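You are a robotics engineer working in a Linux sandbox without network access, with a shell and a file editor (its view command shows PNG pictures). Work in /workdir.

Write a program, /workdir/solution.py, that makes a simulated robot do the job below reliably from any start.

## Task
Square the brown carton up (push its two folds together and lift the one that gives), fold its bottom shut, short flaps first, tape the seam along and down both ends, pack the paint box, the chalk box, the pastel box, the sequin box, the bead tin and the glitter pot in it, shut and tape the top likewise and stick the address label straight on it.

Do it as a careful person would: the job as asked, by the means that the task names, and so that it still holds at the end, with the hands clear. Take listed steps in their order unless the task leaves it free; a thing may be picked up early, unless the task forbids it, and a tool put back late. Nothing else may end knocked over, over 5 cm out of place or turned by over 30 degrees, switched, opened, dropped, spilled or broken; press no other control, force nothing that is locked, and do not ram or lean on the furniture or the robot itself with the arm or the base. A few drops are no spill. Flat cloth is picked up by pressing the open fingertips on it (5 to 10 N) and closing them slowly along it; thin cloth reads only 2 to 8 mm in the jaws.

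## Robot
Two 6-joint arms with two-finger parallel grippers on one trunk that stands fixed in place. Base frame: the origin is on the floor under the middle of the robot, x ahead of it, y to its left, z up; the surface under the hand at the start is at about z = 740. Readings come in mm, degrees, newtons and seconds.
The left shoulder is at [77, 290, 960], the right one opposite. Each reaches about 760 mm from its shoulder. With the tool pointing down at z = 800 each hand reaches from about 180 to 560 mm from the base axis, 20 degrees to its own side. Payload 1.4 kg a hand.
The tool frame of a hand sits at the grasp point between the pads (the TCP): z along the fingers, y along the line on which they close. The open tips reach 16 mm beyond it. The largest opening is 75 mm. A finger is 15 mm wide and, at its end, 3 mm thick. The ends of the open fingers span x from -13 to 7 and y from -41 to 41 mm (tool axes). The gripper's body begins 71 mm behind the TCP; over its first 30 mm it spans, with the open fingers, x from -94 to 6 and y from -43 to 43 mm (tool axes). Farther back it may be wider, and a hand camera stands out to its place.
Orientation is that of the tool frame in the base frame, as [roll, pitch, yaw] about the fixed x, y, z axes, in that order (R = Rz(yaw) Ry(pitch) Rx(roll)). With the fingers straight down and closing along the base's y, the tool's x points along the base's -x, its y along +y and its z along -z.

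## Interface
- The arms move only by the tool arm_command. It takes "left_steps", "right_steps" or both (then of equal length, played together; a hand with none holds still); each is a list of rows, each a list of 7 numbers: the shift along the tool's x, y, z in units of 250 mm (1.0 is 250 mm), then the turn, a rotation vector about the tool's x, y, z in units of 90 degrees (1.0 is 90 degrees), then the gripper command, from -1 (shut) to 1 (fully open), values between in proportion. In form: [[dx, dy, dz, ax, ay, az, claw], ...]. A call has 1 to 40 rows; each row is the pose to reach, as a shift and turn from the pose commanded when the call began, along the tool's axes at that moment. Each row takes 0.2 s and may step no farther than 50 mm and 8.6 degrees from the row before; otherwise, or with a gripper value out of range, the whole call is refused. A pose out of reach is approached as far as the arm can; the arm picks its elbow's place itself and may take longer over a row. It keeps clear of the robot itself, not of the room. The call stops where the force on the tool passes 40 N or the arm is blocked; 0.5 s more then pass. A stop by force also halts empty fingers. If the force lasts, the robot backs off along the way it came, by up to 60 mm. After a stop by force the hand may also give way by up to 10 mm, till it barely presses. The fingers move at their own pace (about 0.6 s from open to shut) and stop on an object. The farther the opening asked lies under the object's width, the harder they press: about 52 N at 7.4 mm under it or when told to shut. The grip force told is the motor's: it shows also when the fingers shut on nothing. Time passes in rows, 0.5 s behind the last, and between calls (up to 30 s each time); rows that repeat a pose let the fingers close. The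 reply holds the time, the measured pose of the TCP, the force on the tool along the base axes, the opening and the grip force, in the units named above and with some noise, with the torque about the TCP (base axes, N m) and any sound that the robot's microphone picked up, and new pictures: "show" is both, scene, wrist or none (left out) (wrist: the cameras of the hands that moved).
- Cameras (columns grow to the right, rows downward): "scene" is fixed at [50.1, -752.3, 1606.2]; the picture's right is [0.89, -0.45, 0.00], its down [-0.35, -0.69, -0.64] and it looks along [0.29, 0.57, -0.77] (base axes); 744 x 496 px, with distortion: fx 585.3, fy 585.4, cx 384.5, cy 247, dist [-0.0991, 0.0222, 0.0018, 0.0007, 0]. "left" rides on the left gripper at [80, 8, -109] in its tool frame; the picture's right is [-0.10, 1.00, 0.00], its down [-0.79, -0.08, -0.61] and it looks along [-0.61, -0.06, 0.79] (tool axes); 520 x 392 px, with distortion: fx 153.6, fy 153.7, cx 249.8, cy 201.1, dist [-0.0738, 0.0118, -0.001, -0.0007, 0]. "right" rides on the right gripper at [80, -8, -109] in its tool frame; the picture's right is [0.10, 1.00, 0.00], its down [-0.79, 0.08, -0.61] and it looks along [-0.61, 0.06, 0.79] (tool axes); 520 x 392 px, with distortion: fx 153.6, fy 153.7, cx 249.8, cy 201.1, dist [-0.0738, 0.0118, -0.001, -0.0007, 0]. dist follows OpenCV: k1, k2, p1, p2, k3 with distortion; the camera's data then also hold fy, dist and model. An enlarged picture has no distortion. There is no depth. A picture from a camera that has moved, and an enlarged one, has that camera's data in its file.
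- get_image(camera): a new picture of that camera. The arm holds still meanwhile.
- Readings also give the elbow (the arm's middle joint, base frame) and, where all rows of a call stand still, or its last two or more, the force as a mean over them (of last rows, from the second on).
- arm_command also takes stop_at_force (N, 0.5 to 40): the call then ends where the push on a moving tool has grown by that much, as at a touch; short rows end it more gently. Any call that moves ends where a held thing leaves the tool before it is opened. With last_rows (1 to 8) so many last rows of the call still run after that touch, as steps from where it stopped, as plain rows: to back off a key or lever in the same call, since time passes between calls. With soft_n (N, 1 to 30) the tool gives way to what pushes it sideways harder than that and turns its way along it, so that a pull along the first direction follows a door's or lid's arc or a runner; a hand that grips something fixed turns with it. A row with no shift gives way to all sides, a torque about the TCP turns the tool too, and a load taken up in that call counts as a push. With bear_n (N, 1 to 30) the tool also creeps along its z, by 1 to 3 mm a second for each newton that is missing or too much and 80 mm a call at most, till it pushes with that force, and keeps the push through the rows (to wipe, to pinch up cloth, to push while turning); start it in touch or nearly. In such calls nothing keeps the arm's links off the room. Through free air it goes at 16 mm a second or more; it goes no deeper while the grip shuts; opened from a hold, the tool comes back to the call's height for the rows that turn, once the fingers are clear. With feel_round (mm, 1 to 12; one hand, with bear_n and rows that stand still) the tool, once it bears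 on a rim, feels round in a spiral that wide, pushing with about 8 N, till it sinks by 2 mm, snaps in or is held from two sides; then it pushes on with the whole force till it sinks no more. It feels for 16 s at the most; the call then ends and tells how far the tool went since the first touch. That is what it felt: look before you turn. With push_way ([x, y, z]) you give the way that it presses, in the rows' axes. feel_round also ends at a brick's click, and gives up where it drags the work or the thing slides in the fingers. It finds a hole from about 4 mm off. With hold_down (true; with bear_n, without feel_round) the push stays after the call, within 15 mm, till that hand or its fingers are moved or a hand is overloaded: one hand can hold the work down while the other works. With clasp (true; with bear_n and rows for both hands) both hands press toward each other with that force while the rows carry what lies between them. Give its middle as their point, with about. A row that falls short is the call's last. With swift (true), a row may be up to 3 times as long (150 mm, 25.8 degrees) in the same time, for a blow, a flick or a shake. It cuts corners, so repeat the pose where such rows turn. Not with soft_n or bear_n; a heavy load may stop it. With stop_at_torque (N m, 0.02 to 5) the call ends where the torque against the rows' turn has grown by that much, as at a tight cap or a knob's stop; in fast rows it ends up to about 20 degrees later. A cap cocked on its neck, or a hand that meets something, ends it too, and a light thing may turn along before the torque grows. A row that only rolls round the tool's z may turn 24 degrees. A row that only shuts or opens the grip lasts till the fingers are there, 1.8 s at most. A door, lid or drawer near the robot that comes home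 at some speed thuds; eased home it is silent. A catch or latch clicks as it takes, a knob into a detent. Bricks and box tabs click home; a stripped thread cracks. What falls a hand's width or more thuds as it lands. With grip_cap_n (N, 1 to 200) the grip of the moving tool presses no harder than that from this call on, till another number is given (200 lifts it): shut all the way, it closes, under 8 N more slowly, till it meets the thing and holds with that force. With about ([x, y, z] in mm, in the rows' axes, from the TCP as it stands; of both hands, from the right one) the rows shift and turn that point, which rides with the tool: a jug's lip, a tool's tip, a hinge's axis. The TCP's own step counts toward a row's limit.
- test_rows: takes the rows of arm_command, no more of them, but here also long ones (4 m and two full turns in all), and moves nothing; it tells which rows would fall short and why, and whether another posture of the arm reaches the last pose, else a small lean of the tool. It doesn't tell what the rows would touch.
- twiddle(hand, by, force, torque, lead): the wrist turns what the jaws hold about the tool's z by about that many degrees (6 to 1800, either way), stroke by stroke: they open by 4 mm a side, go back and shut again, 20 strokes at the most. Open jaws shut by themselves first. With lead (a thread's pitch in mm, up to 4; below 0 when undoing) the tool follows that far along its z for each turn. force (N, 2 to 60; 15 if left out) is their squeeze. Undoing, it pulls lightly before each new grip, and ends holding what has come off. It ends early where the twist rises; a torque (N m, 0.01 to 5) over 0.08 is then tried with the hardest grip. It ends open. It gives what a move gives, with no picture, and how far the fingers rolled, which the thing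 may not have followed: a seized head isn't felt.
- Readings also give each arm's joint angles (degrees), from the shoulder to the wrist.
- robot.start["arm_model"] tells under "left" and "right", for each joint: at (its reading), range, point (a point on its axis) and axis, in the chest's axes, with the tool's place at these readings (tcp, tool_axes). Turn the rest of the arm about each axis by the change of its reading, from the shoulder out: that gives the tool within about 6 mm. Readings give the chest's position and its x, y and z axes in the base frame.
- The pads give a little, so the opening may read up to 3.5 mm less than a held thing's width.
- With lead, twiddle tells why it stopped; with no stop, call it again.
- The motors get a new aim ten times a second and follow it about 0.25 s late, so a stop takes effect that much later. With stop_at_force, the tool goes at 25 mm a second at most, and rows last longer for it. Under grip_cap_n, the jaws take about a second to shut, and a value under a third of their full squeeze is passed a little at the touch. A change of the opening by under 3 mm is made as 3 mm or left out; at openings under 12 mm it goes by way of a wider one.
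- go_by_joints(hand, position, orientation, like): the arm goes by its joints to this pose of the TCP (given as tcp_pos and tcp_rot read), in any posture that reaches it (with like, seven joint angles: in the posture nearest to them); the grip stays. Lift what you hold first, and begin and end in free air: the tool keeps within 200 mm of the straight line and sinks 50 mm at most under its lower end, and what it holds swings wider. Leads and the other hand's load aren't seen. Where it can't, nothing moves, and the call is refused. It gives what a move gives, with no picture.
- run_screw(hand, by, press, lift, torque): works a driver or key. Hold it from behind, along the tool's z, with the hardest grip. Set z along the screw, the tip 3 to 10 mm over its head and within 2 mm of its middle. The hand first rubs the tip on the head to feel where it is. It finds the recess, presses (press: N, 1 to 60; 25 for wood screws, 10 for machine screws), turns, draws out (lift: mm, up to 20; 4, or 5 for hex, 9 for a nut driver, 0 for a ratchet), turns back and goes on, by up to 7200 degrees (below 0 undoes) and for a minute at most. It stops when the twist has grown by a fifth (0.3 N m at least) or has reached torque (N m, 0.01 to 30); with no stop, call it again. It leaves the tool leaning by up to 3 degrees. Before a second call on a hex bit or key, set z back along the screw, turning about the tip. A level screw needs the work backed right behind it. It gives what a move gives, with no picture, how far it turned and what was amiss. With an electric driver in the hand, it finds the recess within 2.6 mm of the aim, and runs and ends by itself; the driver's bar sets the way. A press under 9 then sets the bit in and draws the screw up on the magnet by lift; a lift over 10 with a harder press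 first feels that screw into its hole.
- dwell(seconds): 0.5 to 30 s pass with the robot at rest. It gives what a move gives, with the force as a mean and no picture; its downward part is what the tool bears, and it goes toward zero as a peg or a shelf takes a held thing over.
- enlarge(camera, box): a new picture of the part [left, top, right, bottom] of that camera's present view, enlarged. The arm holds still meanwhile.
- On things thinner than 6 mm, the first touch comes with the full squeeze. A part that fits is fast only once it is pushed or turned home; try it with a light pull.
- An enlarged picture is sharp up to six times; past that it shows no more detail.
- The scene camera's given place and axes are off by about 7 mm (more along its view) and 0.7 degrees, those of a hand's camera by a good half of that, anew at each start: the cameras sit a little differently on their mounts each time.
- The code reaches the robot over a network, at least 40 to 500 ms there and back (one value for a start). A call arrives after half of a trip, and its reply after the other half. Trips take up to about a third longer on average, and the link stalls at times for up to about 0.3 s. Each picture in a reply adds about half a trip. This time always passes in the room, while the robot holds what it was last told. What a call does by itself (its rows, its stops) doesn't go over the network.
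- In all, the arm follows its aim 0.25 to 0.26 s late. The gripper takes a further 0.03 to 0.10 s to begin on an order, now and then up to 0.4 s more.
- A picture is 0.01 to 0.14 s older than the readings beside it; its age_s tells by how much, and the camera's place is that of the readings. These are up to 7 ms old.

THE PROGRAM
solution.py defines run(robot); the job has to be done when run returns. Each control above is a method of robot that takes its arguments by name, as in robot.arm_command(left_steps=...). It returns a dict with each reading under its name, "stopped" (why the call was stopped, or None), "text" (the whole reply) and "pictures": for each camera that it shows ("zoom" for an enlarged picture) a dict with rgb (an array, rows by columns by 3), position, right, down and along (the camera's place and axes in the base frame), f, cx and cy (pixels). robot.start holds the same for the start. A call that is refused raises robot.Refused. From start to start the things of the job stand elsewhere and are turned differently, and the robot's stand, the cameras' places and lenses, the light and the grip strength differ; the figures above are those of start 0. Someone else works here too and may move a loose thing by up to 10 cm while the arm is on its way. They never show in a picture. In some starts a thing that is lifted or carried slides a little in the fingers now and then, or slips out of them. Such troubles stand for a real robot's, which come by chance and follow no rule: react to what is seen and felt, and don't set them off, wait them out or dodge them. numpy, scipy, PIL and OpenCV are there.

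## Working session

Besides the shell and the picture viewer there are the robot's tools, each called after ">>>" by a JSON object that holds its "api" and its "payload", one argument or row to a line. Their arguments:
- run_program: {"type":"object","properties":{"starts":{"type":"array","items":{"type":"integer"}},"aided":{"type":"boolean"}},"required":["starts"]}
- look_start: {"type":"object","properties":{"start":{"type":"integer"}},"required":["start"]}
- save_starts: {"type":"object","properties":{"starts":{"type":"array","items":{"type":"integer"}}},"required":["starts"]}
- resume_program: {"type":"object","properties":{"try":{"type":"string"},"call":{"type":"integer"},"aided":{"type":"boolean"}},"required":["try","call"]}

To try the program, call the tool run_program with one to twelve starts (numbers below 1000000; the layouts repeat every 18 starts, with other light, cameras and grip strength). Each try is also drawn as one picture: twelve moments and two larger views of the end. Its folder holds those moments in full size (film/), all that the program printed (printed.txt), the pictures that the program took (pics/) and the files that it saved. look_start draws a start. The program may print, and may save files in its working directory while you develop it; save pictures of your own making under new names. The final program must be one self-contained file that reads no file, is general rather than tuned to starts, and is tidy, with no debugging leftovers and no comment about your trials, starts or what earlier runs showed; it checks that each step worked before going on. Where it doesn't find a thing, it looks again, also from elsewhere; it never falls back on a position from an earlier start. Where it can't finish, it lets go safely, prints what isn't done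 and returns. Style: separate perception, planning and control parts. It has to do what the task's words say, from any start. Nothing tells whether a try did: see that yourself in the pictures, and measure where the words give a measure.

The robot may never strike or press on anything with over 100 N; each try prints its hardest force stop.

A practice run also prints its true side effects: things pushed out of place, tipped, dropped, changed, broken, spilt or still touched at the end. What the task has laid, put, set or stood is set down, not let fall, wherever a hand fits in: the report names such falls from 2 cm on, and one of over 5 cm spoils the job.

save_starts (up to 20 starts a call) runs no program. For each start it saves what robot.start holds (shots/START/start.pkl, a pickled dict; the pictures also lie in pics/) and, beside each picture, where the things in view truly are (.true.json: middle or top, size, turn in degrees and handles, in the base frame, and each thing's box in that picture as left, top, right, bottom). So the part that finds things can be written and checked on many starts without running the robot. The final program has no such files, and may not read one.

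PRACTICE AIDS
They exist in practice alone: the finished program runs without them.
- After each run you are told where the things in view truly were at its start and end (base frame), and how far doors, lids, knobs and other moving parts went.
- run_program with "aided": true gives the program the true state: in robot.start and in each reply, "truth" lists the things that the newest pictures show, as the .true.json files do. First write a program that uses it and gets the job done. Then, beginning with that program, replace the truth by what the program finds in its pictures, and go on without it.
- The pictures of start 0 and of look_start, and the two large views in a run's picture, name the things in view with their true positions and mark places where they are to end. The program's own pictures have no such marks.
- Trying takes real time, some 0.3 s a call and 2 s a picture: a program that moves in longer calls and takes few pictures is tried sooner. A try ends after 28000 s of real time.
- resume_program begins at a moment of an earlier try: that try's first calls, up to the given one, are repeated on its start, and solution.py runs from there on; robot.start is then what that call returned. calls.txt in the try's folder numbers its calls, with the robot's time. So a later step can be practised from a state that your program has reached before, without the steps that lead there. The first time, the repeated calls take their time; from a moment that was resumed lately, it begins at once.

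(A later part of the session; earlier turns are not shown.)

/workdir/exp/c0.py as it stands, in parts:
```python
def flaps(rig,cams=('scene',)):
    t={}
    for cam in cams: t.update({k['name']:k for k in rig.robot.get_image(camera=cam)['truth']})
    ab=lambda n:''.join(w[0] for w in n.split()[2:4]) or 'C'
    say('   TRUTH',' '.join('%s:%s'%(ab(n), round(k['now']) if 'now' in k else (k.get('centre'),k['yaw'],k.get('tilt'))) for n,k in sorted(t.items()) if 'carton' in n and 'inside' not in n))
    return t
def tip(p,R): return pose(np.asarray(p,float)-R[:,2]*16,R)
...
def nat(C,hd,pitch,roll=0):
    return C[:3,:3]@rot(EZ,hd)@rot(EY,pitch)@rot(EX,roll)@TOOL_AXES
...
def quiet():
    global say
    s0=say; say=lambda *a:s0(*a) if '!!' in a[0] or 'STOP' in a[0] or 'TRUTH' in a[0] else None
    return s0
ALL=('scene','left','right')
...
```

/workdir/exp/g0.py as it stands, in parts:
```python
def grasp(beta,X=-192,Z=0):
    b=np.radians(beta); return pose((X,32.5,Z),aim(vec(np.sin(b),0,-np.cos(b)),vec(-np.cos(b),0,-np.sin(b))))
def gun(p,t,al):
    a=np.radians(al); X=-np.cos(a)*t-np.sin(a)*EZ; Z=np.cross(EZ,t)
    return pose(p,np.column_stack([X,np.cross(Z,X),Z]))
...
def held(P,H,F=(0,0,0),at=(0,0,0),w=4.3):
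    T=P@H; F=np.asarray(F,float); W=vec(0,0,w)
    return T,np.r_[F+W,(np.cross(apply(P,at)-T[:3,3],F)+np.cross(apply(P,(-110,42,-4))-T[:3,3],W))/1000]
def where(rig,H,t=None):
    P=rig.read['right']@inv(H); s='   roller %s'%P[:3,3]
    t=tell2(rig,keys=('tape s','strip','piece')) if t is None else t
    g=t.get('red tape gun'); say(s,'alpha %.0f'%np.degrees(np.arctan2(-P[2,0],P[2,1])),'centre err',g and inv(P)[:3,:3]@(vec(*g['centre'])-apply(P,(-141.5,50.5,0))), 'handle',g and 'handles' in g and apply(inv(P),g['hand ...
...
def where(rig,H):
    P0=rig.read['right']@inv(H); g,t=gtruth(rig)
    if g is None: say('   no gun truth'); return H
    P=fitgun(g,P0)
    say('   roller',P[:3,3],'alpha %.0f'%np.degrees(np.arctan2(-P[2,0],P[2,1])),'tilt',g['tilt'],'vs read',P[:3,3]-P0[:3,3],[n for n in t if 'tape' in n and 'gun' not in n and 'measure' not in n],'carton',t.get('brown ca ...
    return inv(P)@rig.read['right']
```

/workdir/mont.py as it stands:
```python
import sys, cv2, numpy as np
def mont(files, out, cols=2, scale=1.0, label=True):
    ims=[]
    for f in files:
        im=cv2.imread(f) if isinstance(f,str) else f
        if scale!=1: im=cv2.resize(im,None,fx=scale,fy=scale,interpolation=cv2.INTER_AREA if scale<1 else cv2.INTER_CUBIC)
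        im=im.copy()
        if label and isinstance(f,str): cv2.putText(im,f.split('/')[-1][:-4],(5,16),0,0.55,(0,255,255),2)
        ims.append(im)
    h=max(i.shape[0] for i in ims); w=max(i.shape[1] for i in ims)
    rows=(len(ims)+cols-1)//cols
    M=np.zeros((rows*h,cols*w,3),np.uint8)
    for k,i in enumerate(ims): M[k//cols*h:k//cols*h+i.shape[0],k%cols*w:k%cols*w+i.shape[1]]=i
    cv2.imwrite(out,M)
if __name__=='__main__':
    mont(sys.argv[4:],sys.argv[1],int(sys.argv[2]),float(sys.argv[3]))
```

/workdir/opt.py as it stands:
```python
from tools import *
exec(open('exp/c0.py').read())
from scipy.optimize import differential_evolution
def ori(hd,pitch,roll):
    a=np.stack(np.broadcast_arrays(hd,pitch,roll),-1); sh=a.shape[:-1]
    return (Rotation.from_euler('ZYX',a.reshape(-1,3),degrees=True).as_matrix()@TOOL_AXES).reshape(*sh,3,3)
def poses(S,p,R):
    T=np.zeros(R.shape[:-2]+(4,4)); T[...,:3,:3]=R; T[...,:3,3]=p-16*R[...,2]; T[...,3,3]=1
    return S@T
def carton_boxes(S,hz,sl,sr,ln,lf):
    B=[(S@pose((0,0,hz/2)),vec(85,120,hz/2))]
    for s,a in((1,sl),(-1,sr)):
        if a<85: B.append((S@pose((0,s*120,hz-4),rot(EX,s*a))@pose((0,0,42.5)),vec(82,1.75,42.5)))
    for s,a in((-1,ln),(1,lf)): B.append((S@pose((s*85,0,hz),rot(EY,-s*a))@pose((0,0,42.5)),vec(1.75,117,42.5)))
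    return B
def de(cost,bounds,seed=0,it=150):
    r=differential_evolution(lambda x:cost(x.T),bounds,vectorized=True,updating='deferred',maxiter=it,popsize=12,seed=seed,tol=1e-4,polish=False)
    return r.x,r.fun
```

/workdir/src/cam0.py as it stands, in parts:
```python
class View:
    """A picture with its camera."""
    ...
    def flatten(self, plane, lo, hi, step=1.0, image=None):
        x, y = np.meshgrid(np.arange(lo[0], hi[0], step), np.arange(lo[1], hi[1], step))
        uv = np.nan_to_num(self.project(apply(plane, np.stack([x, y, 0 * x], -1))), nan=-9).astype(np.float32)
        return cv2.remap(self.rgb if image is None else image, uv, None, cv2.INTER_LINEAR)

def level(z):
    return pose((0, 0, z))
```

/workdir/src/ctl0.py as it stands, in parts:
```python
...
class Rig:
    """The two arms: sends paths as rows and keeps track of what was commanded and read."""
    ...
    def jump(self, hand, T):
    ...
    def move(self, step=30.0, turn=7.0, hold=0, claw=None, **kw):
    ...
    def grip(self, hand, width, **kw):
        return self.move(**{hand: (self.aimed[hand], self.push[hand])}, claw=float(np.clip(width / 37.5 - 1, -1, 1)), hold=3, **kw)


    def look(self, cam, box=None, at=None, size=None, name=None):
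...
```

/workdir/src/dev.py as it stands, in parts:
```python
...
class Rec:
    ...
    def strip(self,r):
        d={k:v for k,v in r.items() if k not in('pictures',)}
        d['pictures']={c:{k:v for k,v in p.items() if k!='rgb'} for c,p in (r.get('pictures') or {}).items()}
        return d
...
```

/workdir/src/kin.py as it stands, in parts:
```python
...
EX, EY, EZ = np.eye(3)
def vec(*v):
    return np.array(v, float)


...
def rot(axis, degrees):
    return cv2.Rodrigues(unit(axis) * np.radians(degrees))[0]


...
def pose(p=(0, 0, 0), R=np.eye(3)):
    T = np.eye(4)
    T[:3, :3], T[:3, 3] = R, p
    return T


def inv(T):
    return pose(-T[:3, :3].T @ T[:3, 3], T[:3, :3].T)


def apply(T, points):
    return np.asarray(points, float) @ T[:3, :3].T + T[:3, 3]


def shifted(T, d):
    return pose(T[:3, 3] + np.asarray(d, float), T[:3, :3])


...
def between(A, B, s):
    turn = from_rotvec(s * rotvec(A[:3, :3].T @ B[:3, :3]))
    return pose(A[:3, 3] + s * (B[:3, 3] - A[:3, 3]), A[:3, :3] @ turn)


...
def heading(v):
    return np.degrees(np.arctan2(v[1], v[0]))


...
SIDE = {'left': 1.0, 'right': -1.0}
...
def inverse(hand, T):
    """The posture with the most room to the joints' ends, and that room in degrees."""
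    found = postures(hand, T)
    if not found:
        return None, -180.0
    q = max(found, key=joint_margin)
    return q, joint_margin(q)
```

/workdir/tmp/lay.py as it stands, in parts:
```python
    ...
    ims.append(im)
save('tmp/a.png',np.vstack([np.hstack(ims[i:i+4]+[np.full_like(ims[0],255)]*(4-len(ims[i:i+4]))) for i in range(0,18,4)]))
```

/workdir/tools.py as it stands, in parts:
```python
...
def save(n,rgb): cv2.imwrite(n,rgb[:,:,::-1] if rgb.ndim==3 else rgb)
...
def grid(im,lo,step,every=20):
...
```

```bash
cd /workdir
cat > tmp/k5.py <<'EOF'
from tools import *
exec(open('exp/g0.py').read().split('def tell2')[0])
for yaw in (23,35,50,70,90):
    G=pose((446,-473,769),rot(EZ,yaw))@pose((141.5,-50.5,0))
    print(yaw,[(b,inverse('right',G@grasp(b,-195,-2)@pose(R=rot(EZ,180)))[0][[3,4,5]].round().tolist()) for b in (0,10,20)],inverse('right',G@grasp(10,-195,-2))[1])
EOF
./py tmp/k5.py
cat > tmp/g1.py <<'EOF'
from tools import *
ims=[]
for s in range(18):
    p=pickle.load(open(f'shots/{s}/start.pkl','rb'))['pictures']['scene']; v=View(p)
    im=v.flatten(level(775),(50,-750),(750,50),2.6); im=grid(im,(50,-750),2.6,100)
    cv2.putText(im,str(s),(200,290),0,0.8,(255,255,255),2); ims.append(im)
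save('tmp/a.png',np.vstack([np.hstack(ims[i:i+6]) for i in range(0,18,6)]))
EOF
./py tmp/g1.py
```

```text
23 [(0, [37.0, 90.0, 120.0]), (10, [28.0, 81.0, 117.0]), (20, [20.0, 72.0, 114.0])] 52.673096661573936
35 [(0, [40.0, 90.0, 107.0]), (10, [34.0, 80.0, 104.0]), (20, [30.0, 70.0, 100.0])] 49.05388247373486
50 [(0, [44.0, 90.0, 92.0]), (10, [43.0, 80.0, 89.0]), (20, [43.0, 70.0, 85.0])] 38.36635193419157
70 [(0, [50.0, 90.0, 74.0]), (10, [55.0, 81.0, 70.0]), (20, [61.0, 72.0, 66.0])] 18.873627010947104
90 [(0, [57.0, 90.0, 56.0]), (10, [68.0, 82.0, 53.0]), (20, [88.0, 75.0, 49.0])] -0.05599265987234503
```

View /workdir/tmp/a.png

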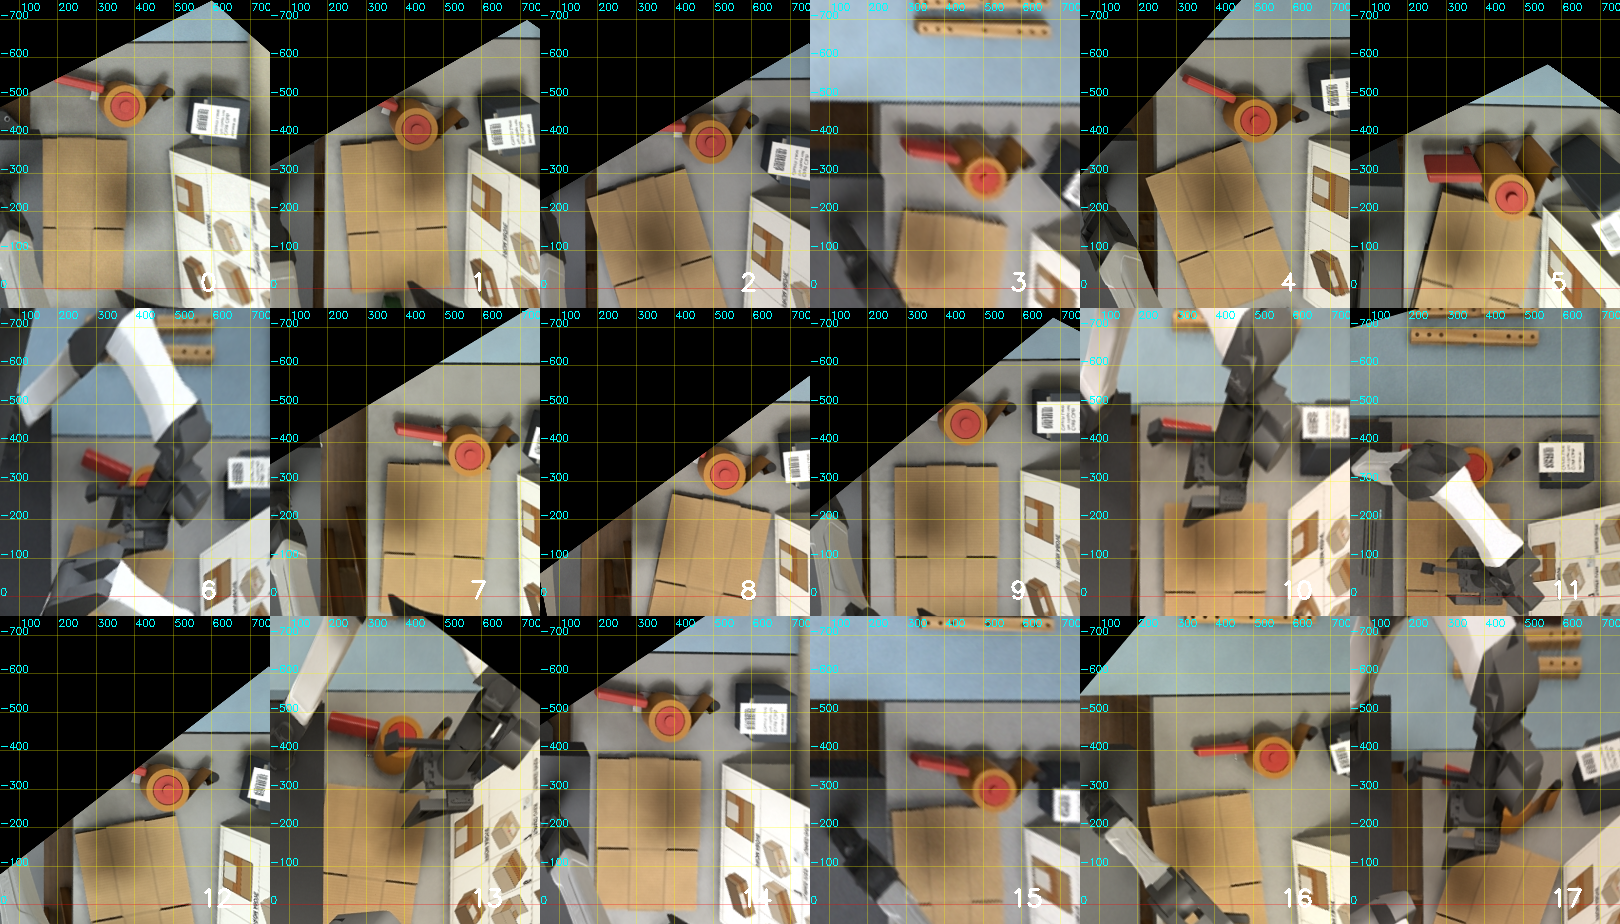

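```bash
cd /workdir
cat >> exp/c0.py <<'EOF'
def long_(S,h,th,off=4,load=1,hz=187.5,r=68):
    s=SIDE[h]; t=np.radians(th); d=vec(s*np.sin(t),0,np.cos(t)); n=vec(-s*np.cos(t),0,np.sin(t))
    R=nat(np.eye(4),*({'left':(-24,15,-7),'right':(86,45,57)} if hz>150 else {'left':(-29,35,7),'right':(98,42,45)})[h])
    F=load*(260+1.5*th)/r*np.clip(th/15,0,1)
    return S@tip(vec(-s*86,0,hz)+d*r+n*off,R),-S[:3,:3]@n*F
def standing(rig,old=None):
    t=flaps(rig,ALL); a,b=t.get('brown carton left wall'),t.get('brown carton right wall')
    if not(a and b) or a['centre'][2]<770: return old
    a,b=vec(*a['centre']),vec(*b['centre'])
    return pose((*(a+b)[:2]/2,740),rot(EZ,heading(a-b)-90))
FLIP=pose(R=rot(EZ,180))
EOF
cat > exp/e17.py <<'EOF'
def experiment(robot):
    rig=Rig(robot); S=pose((374.4,-81,740),rot(EZ,-11))
    both=lambda f,ths,**k:{h:[f(S,h,t,**k) for t in ths] for h in SIDE}
    up=lambda h:shifted(long_(S,h,0,off=25)[0],(0,0,45))
    rig.move(**{h:[shifted(between(rig.aimed[h],up(h),0.5),(0,SIDE[h]*30,25)),up(h)] for h in SIDE})
    rig.move(**both(long_,[0],off=15),step=10)
    for top in (20,50,90):
        rig.move(**both(long_,range({20:0,50:25,90:55}[top],top+1,5)),step=10,hold=1); flaps(rig,ALL)
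    rig.look('scene',at=apply(S,(0,0,150)),size=500)
    s0=quiet()
    rig.move(**both(long_,range(80,20,-10),load=0),step=15); flaps(rig,ALL)
    rig.move(**{h:shifted(rig.aimed[h],(0,SIDE[h]*120,40)) for h in SIDE}); S=standing(rig,S)
    G=pose((446,-473,769),rot(EZ,23))@pose((141.5,-50.5,0)); H=grasp(20,-195,-2)@FLIP
    rig.jump('right',shifted(G@H,(0,0,130)))
    rig.move(right=shifted(G@H,(0,0,45)),claw=0.3)
    rig.move(right=G@H,step=10,hold=2)
    rig.grip('right',0)
    rig.move(right=held(shifted(G,(0,0,120)),H,w=3.7),step=10,hold=2); globals()['say']=s0; where(rig,H)
    rig.look('scene',at=apply(G,(-140,50,80)),size=500); rig.look('right')
    t=S[:3,1]; P=gun(apply(S,(20,-215,150)),t,85)
    P0=shifted(G,(0,0,120))
    rig.move(right=[held(shifted(between(P0@H,P@H,s),(0,0,60*np.sin(np.pi*s)))@inv(H),H,w=3.7) for s in np.arange(1,11)/10],step=20,turn=5,hold=2); where(rig,H)
    rig.look('scene',at=apply(P,(-100,0,0)),size=600); rig.look('right')
EOF
R=31:169 ./b exp/g0.py exp/c0.py exp/e17.py
```

```text
resume 031_start4 169
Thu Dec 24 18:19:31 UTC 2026
```

>>> {"api": "resume_program", "payload": {
  "try": "031_start4",
  "call": 169,
  "aided": true
}}

```text
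start 4: the program ran to its end; ended at 279 s after 36 calls; force stops 0; side effects: order gun is still touched; picture: runs/032_start4/film.png
truly, at the start (base frame, mm): brown carton middle [441.0, -61.0, 742.0], turned -110.0 degrees; paint box middle [465.0, 187.0, 754.0], turned 158.0 degrees; brown carton inside top [400.0, -45.0, 828.0], turned -110.0 degrees; chalk box middle [345.0, 187.0, 751.0], turned -102.0 degrees; pastel box middle [447.0, 299.0, 750.0], turned -51.0 degrees; sequin box middle [589.0, 113.0, 752.0], turned 129.0 degrees; bead tin middle [569.0, 216.0, 752.0], turned -116.0 degrees; glitter pot middle [677.0, 190.0, 756.0], turned 167.0 degrees; address label middle [681.0, -525.0, 815.0], turned -95.0 degrees; wooden gift tray middle [350.0, 480.0, 755.0], turned -90.0 degrees; round tape measure middle [394.0, 658.0, 752.0], turned 90.0 degrees; brown carton back bottom flap middle [294.0, -187.0, 752.0], turned to 0.0 degrees (shut 90.0, open 0.0); ribbon roll middle [220.0, 658.0, 753.0], turned 90.0 degrees; needle case middle [451.0, 658.0, 763.0], turned 90.0 degrees; brown carton right bottom flap middle [285.0, -221.0, 745.0], turned to -0.0 degrees (shut 90.0, open 0.0); brown carton back wall middle [382.0, -220.0, 752.0], turned to 178.0 degrees (shut 90.0, open 0.0)
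truly, at the end (base frame, mm): brown carton middle [236.0, -47.0, 876.0], turned -106.0 degrees; sequin box middle [589.0, 113.0, 752.0], turned 129.0 degrees; glitter pot middle [677.0, 190.0, 756.0], turned 167.0 degrees; address label middle [681.0, -525.0, 815.0], turned -95.0 degrees; red tape gun middle [277.0, -320.0, 1047.0], turned -96.0 degrees; brown carton left bottom flap middle [340.0, 3.0, 920.0], turned to 93.8 degrees (shut 90.0, open 0.0); brown carton front bottom flap middle [267.0, -56.0, 956.0], turned to 48.6 degrees (shut 90.0, open 0.0); brown carton left wall middle [353.0, 44.0, 876.0], turned to 88.9 degrees (shut 90.0, open 0.0); brown carton back bottom flap middle [390.0, -95.0, 968.0], turned to 16.9 degrees (shut 90.0, open 0.0); brown carton right bottom flap middle [297.0, -149.0, 921.0], turned to 93.5 degrees (shut 90.0, open 0.0); brown carton right wall middle [285.0, -190.0, 876.0], turned to 88.9 degrees (shut 90.0, open 0.0); brown carton back wall middle [402.0, -99.0, 876.0], turned to 91.1 degrees (shut 90.0, open 0.0); brown carton left top flap middle [353.0, 43.0, 787.0], turned to 1.1 degrees (shut 90.0, open 0.0); brown carton front top flap middle [236.0, -48.0, 783.0], turned to 0.8 degrees (shut 90.0, open 0.0); brown carton right top flap middle [285.0, -190.0, 787.0], turned to 0.1 degrees (shut 90.0, open 0.0)
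truly, parts that move: brown carton back bottom flap turns from 90 (shut) to 0 (open) degrees: 0 at the start, -1.5 to 36.4 on the way, 16.9 at the end; brown carton right bottom flap turns from 90 (shut) to 0 (open) degrees: -0 at the start, -0 to 158.1 on the way, 93.5 at the end; brown carton back wall turns from 90 (shut) to 0 (open) degrees: 178 at the start, 91.1 to 178 on the way, 91.1 at the end; brown carton left bottom flap turns from 90 (shut) to 0 (open) degrees: 53.3 at the start, 53.3 to 157.7 on the way, 93.8 at the end; brown carton right wall turns from 90 (shut) to 0 (open) degrees: 87.2 at the start, 87.2 to 88.9 on the way, 88.9 at the end; brown carton left wall turns from 90 (shut) to 0 (open) degrees: 87.2 at the start, 87.2 to 88.9 on the way, 88.9 at the end; brown carton front bottom flap turns from 90 (shut) to 0 (open) degrees: -1.5 at the start, -1.5 to 90.4 on the way, 48.6 at the end; brown carton left top flap turns from 90 (shut) to 0 (open) degrees: 1.1 at the start, 1.1 to 1.1 on the way, 1.1 at the end
```

```bash
cd /workdir && ./show 3 0.8
```

```text
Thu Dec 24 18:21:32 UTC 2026
move 170 l [ 252.  -50. 1045.] err [-1.  1.  0.] 0d F [-0.3  0.2  1. ] o 0.0 
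move 170 r [ 482. -117. 1052.] err [ 2. -4.  1.] 0d F [-7.4 -0.2 -4.7] o 0.0 
move 171 l [ 262.  -53. 1001.] err [-0.  0.  1.] 0d F [-0.4  0.4  0.8] o 0.0 
move 171 r [ 471. -112. 1005.] err [ 1. -1. -2.] 1d F [3.  0.2 1.6] o 0.0 
move 172 l [293. -58. 995.] err [-4.  1. -2.] 1d F [-6.5  3.6  2.5] o 0.0 
move 172 r [ 442. -108. 1003.] err [ 6. -4. -1.] 1d F [10.5 -1.5  4. ] o 0.0 
   TRUTH C:([293.0, -66.0, 876.0], -102.0, 90) bb:14 bt:2 bw:92 fb:18 ft:0 lb:94 lt:1 lw:88 rb:94 rt:0 rw:88 C:([737.0, -164.0, 873.0], -87.0, 0)
move 176 l [321. -64. 974.] err [-5.  1. -5.] 1d F [-5.5  1.6  3.9] o 0.0 
move 176 r [ 421. -103.  985.] err [14. -4. -1.] 3d F [ 5.5 -0.5  4.4] o 0.0 
   TRUTH C:([292.0, -66.0, 876.0], -102.0, 90) bb:36 bt:1 bw:92 fb:53 ft:0 lb:94 lt:1 lw:88 rb:94 rt:0 rw:88
move 180 l [338. -64. 924.] err [ -6.   5. -12.] 3d F [ 0.8 -1.8  6.7] o 0.0 
move 180 r [ 399. -104.  935.] err [10. -9. -8.] 4d F [ 2.5 -1.   5. ] o 0.0 
   TRUTH C:([235.0, -48.0, 876.0], -104.0, 90) bb:17 bt:-3 bw:92 fb:90 ft:4 lb:94 lt:1 lw:88 rb:94 rt:0 rw:88 C:([737.0, -164.0, 873.0], -87.0, 0)
   TRUTH C:([236.0, -47.0, 876.0], -106.0, 90) bb:17 bt:-1 bw:91 fb:49 ft:1 lb:94 lt:1 lw:89 rb:94 rw:89
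   TRUTH C:([236.0, -47.0, 876.0], -106.0, 90) bb:17 bt:-1 bw:91 fb:49 ft:1 lb:94 lt:1 lw:89 rb:94 rw:89
   roller [ 595.1 -469.1  881.7] alpha 154 tilt 1 vs read [-0.5 -4.7 -0.8] [] carton [236.0, -47.0, 876.0]
move 202 r [ 275. -300. 1085.] err [-1.  0. -2.] 0d F [ 0.6 -0.3 -4.2] o 21.8 
   roller [ 290.7 -283.7  902. ] alpha 85 tilt 91 vs read [14.6  0.9 14.2] [] carton [236.0, -47.0, 876.0]
```

View /workdir/tmp/a.png

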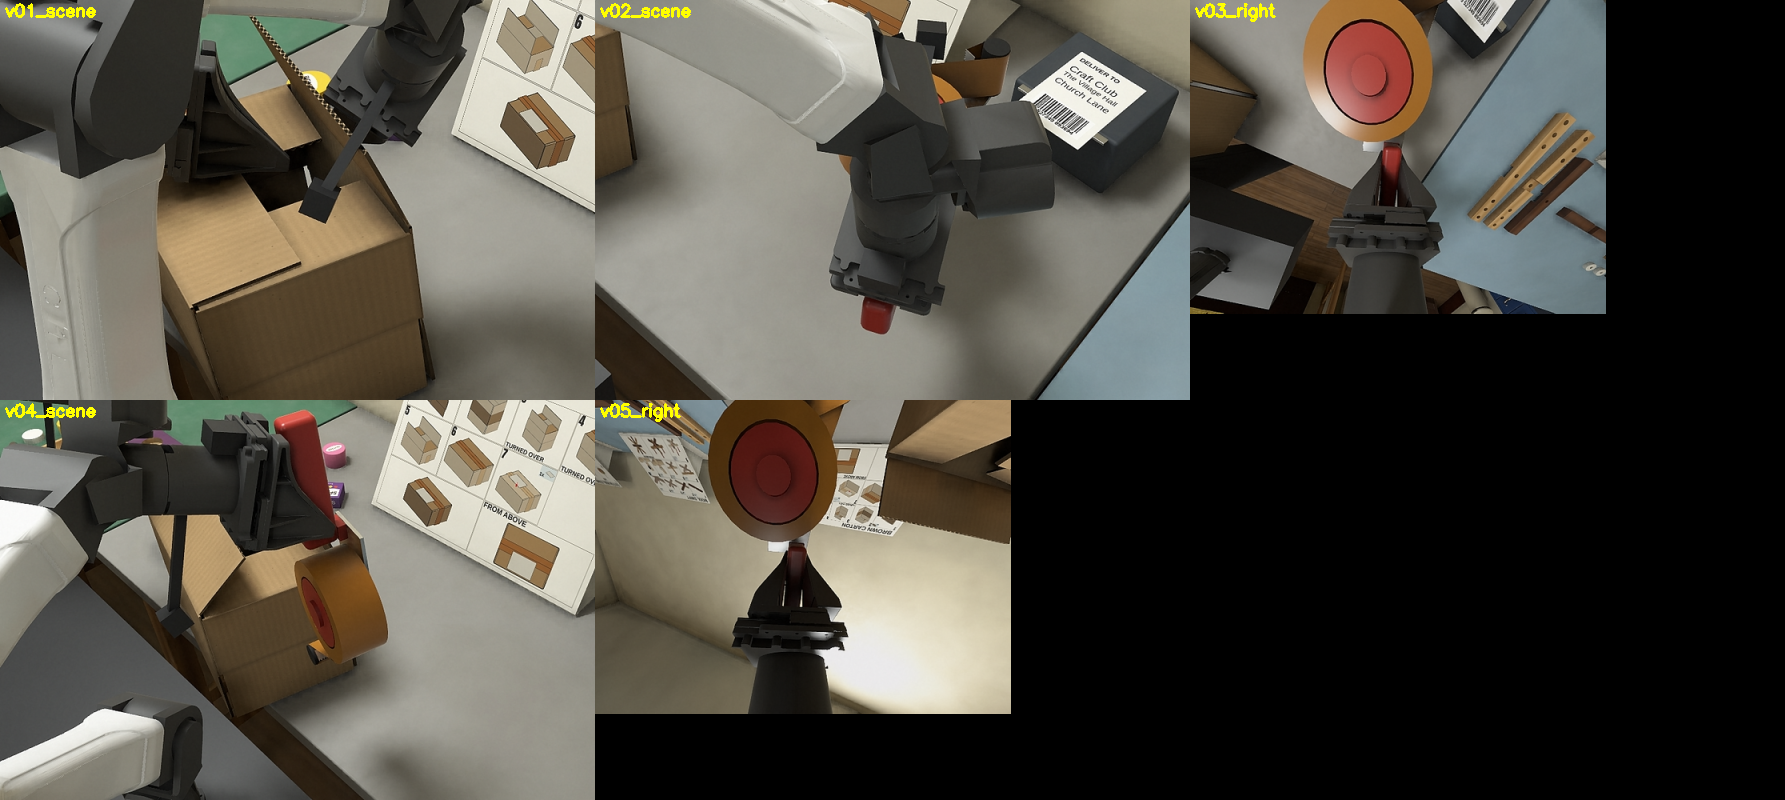

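```bash
cd /workdir && ls . src exp tmp | head -150
```

```text
.:
__pycache__
b
build.sh
dry.py
embed.py
exp
mont.py
opt.py
pics
py
runs
shots
show
solution.py
src
start0
tmp
tools.py

exp:
c0.py
cal4.py
e1.py
e10.py
e11.py
e12.py
e13.py
e14.py
e15.py
e16.py
e17.py
e2.py
e3.py
e4.py
e5.py
e6.py
e7.py
e8.py
e9.py
g0.py

src:
body.py
cam0.py
ctl0.py
dev.py
kin.py
vik.py

tmp:
a.png
b.png
cal.pkl
dry
dry.out
g1.py
k.py
k1.py
k2.py
k3.py
k4.py
k5.py
l.py
lay.py
m0.png
m1.png
m2.png
o1.py
s1.py
s2.py
s3.py
s4.py
s5.py
s6.py
s7.py
sheet.png
```

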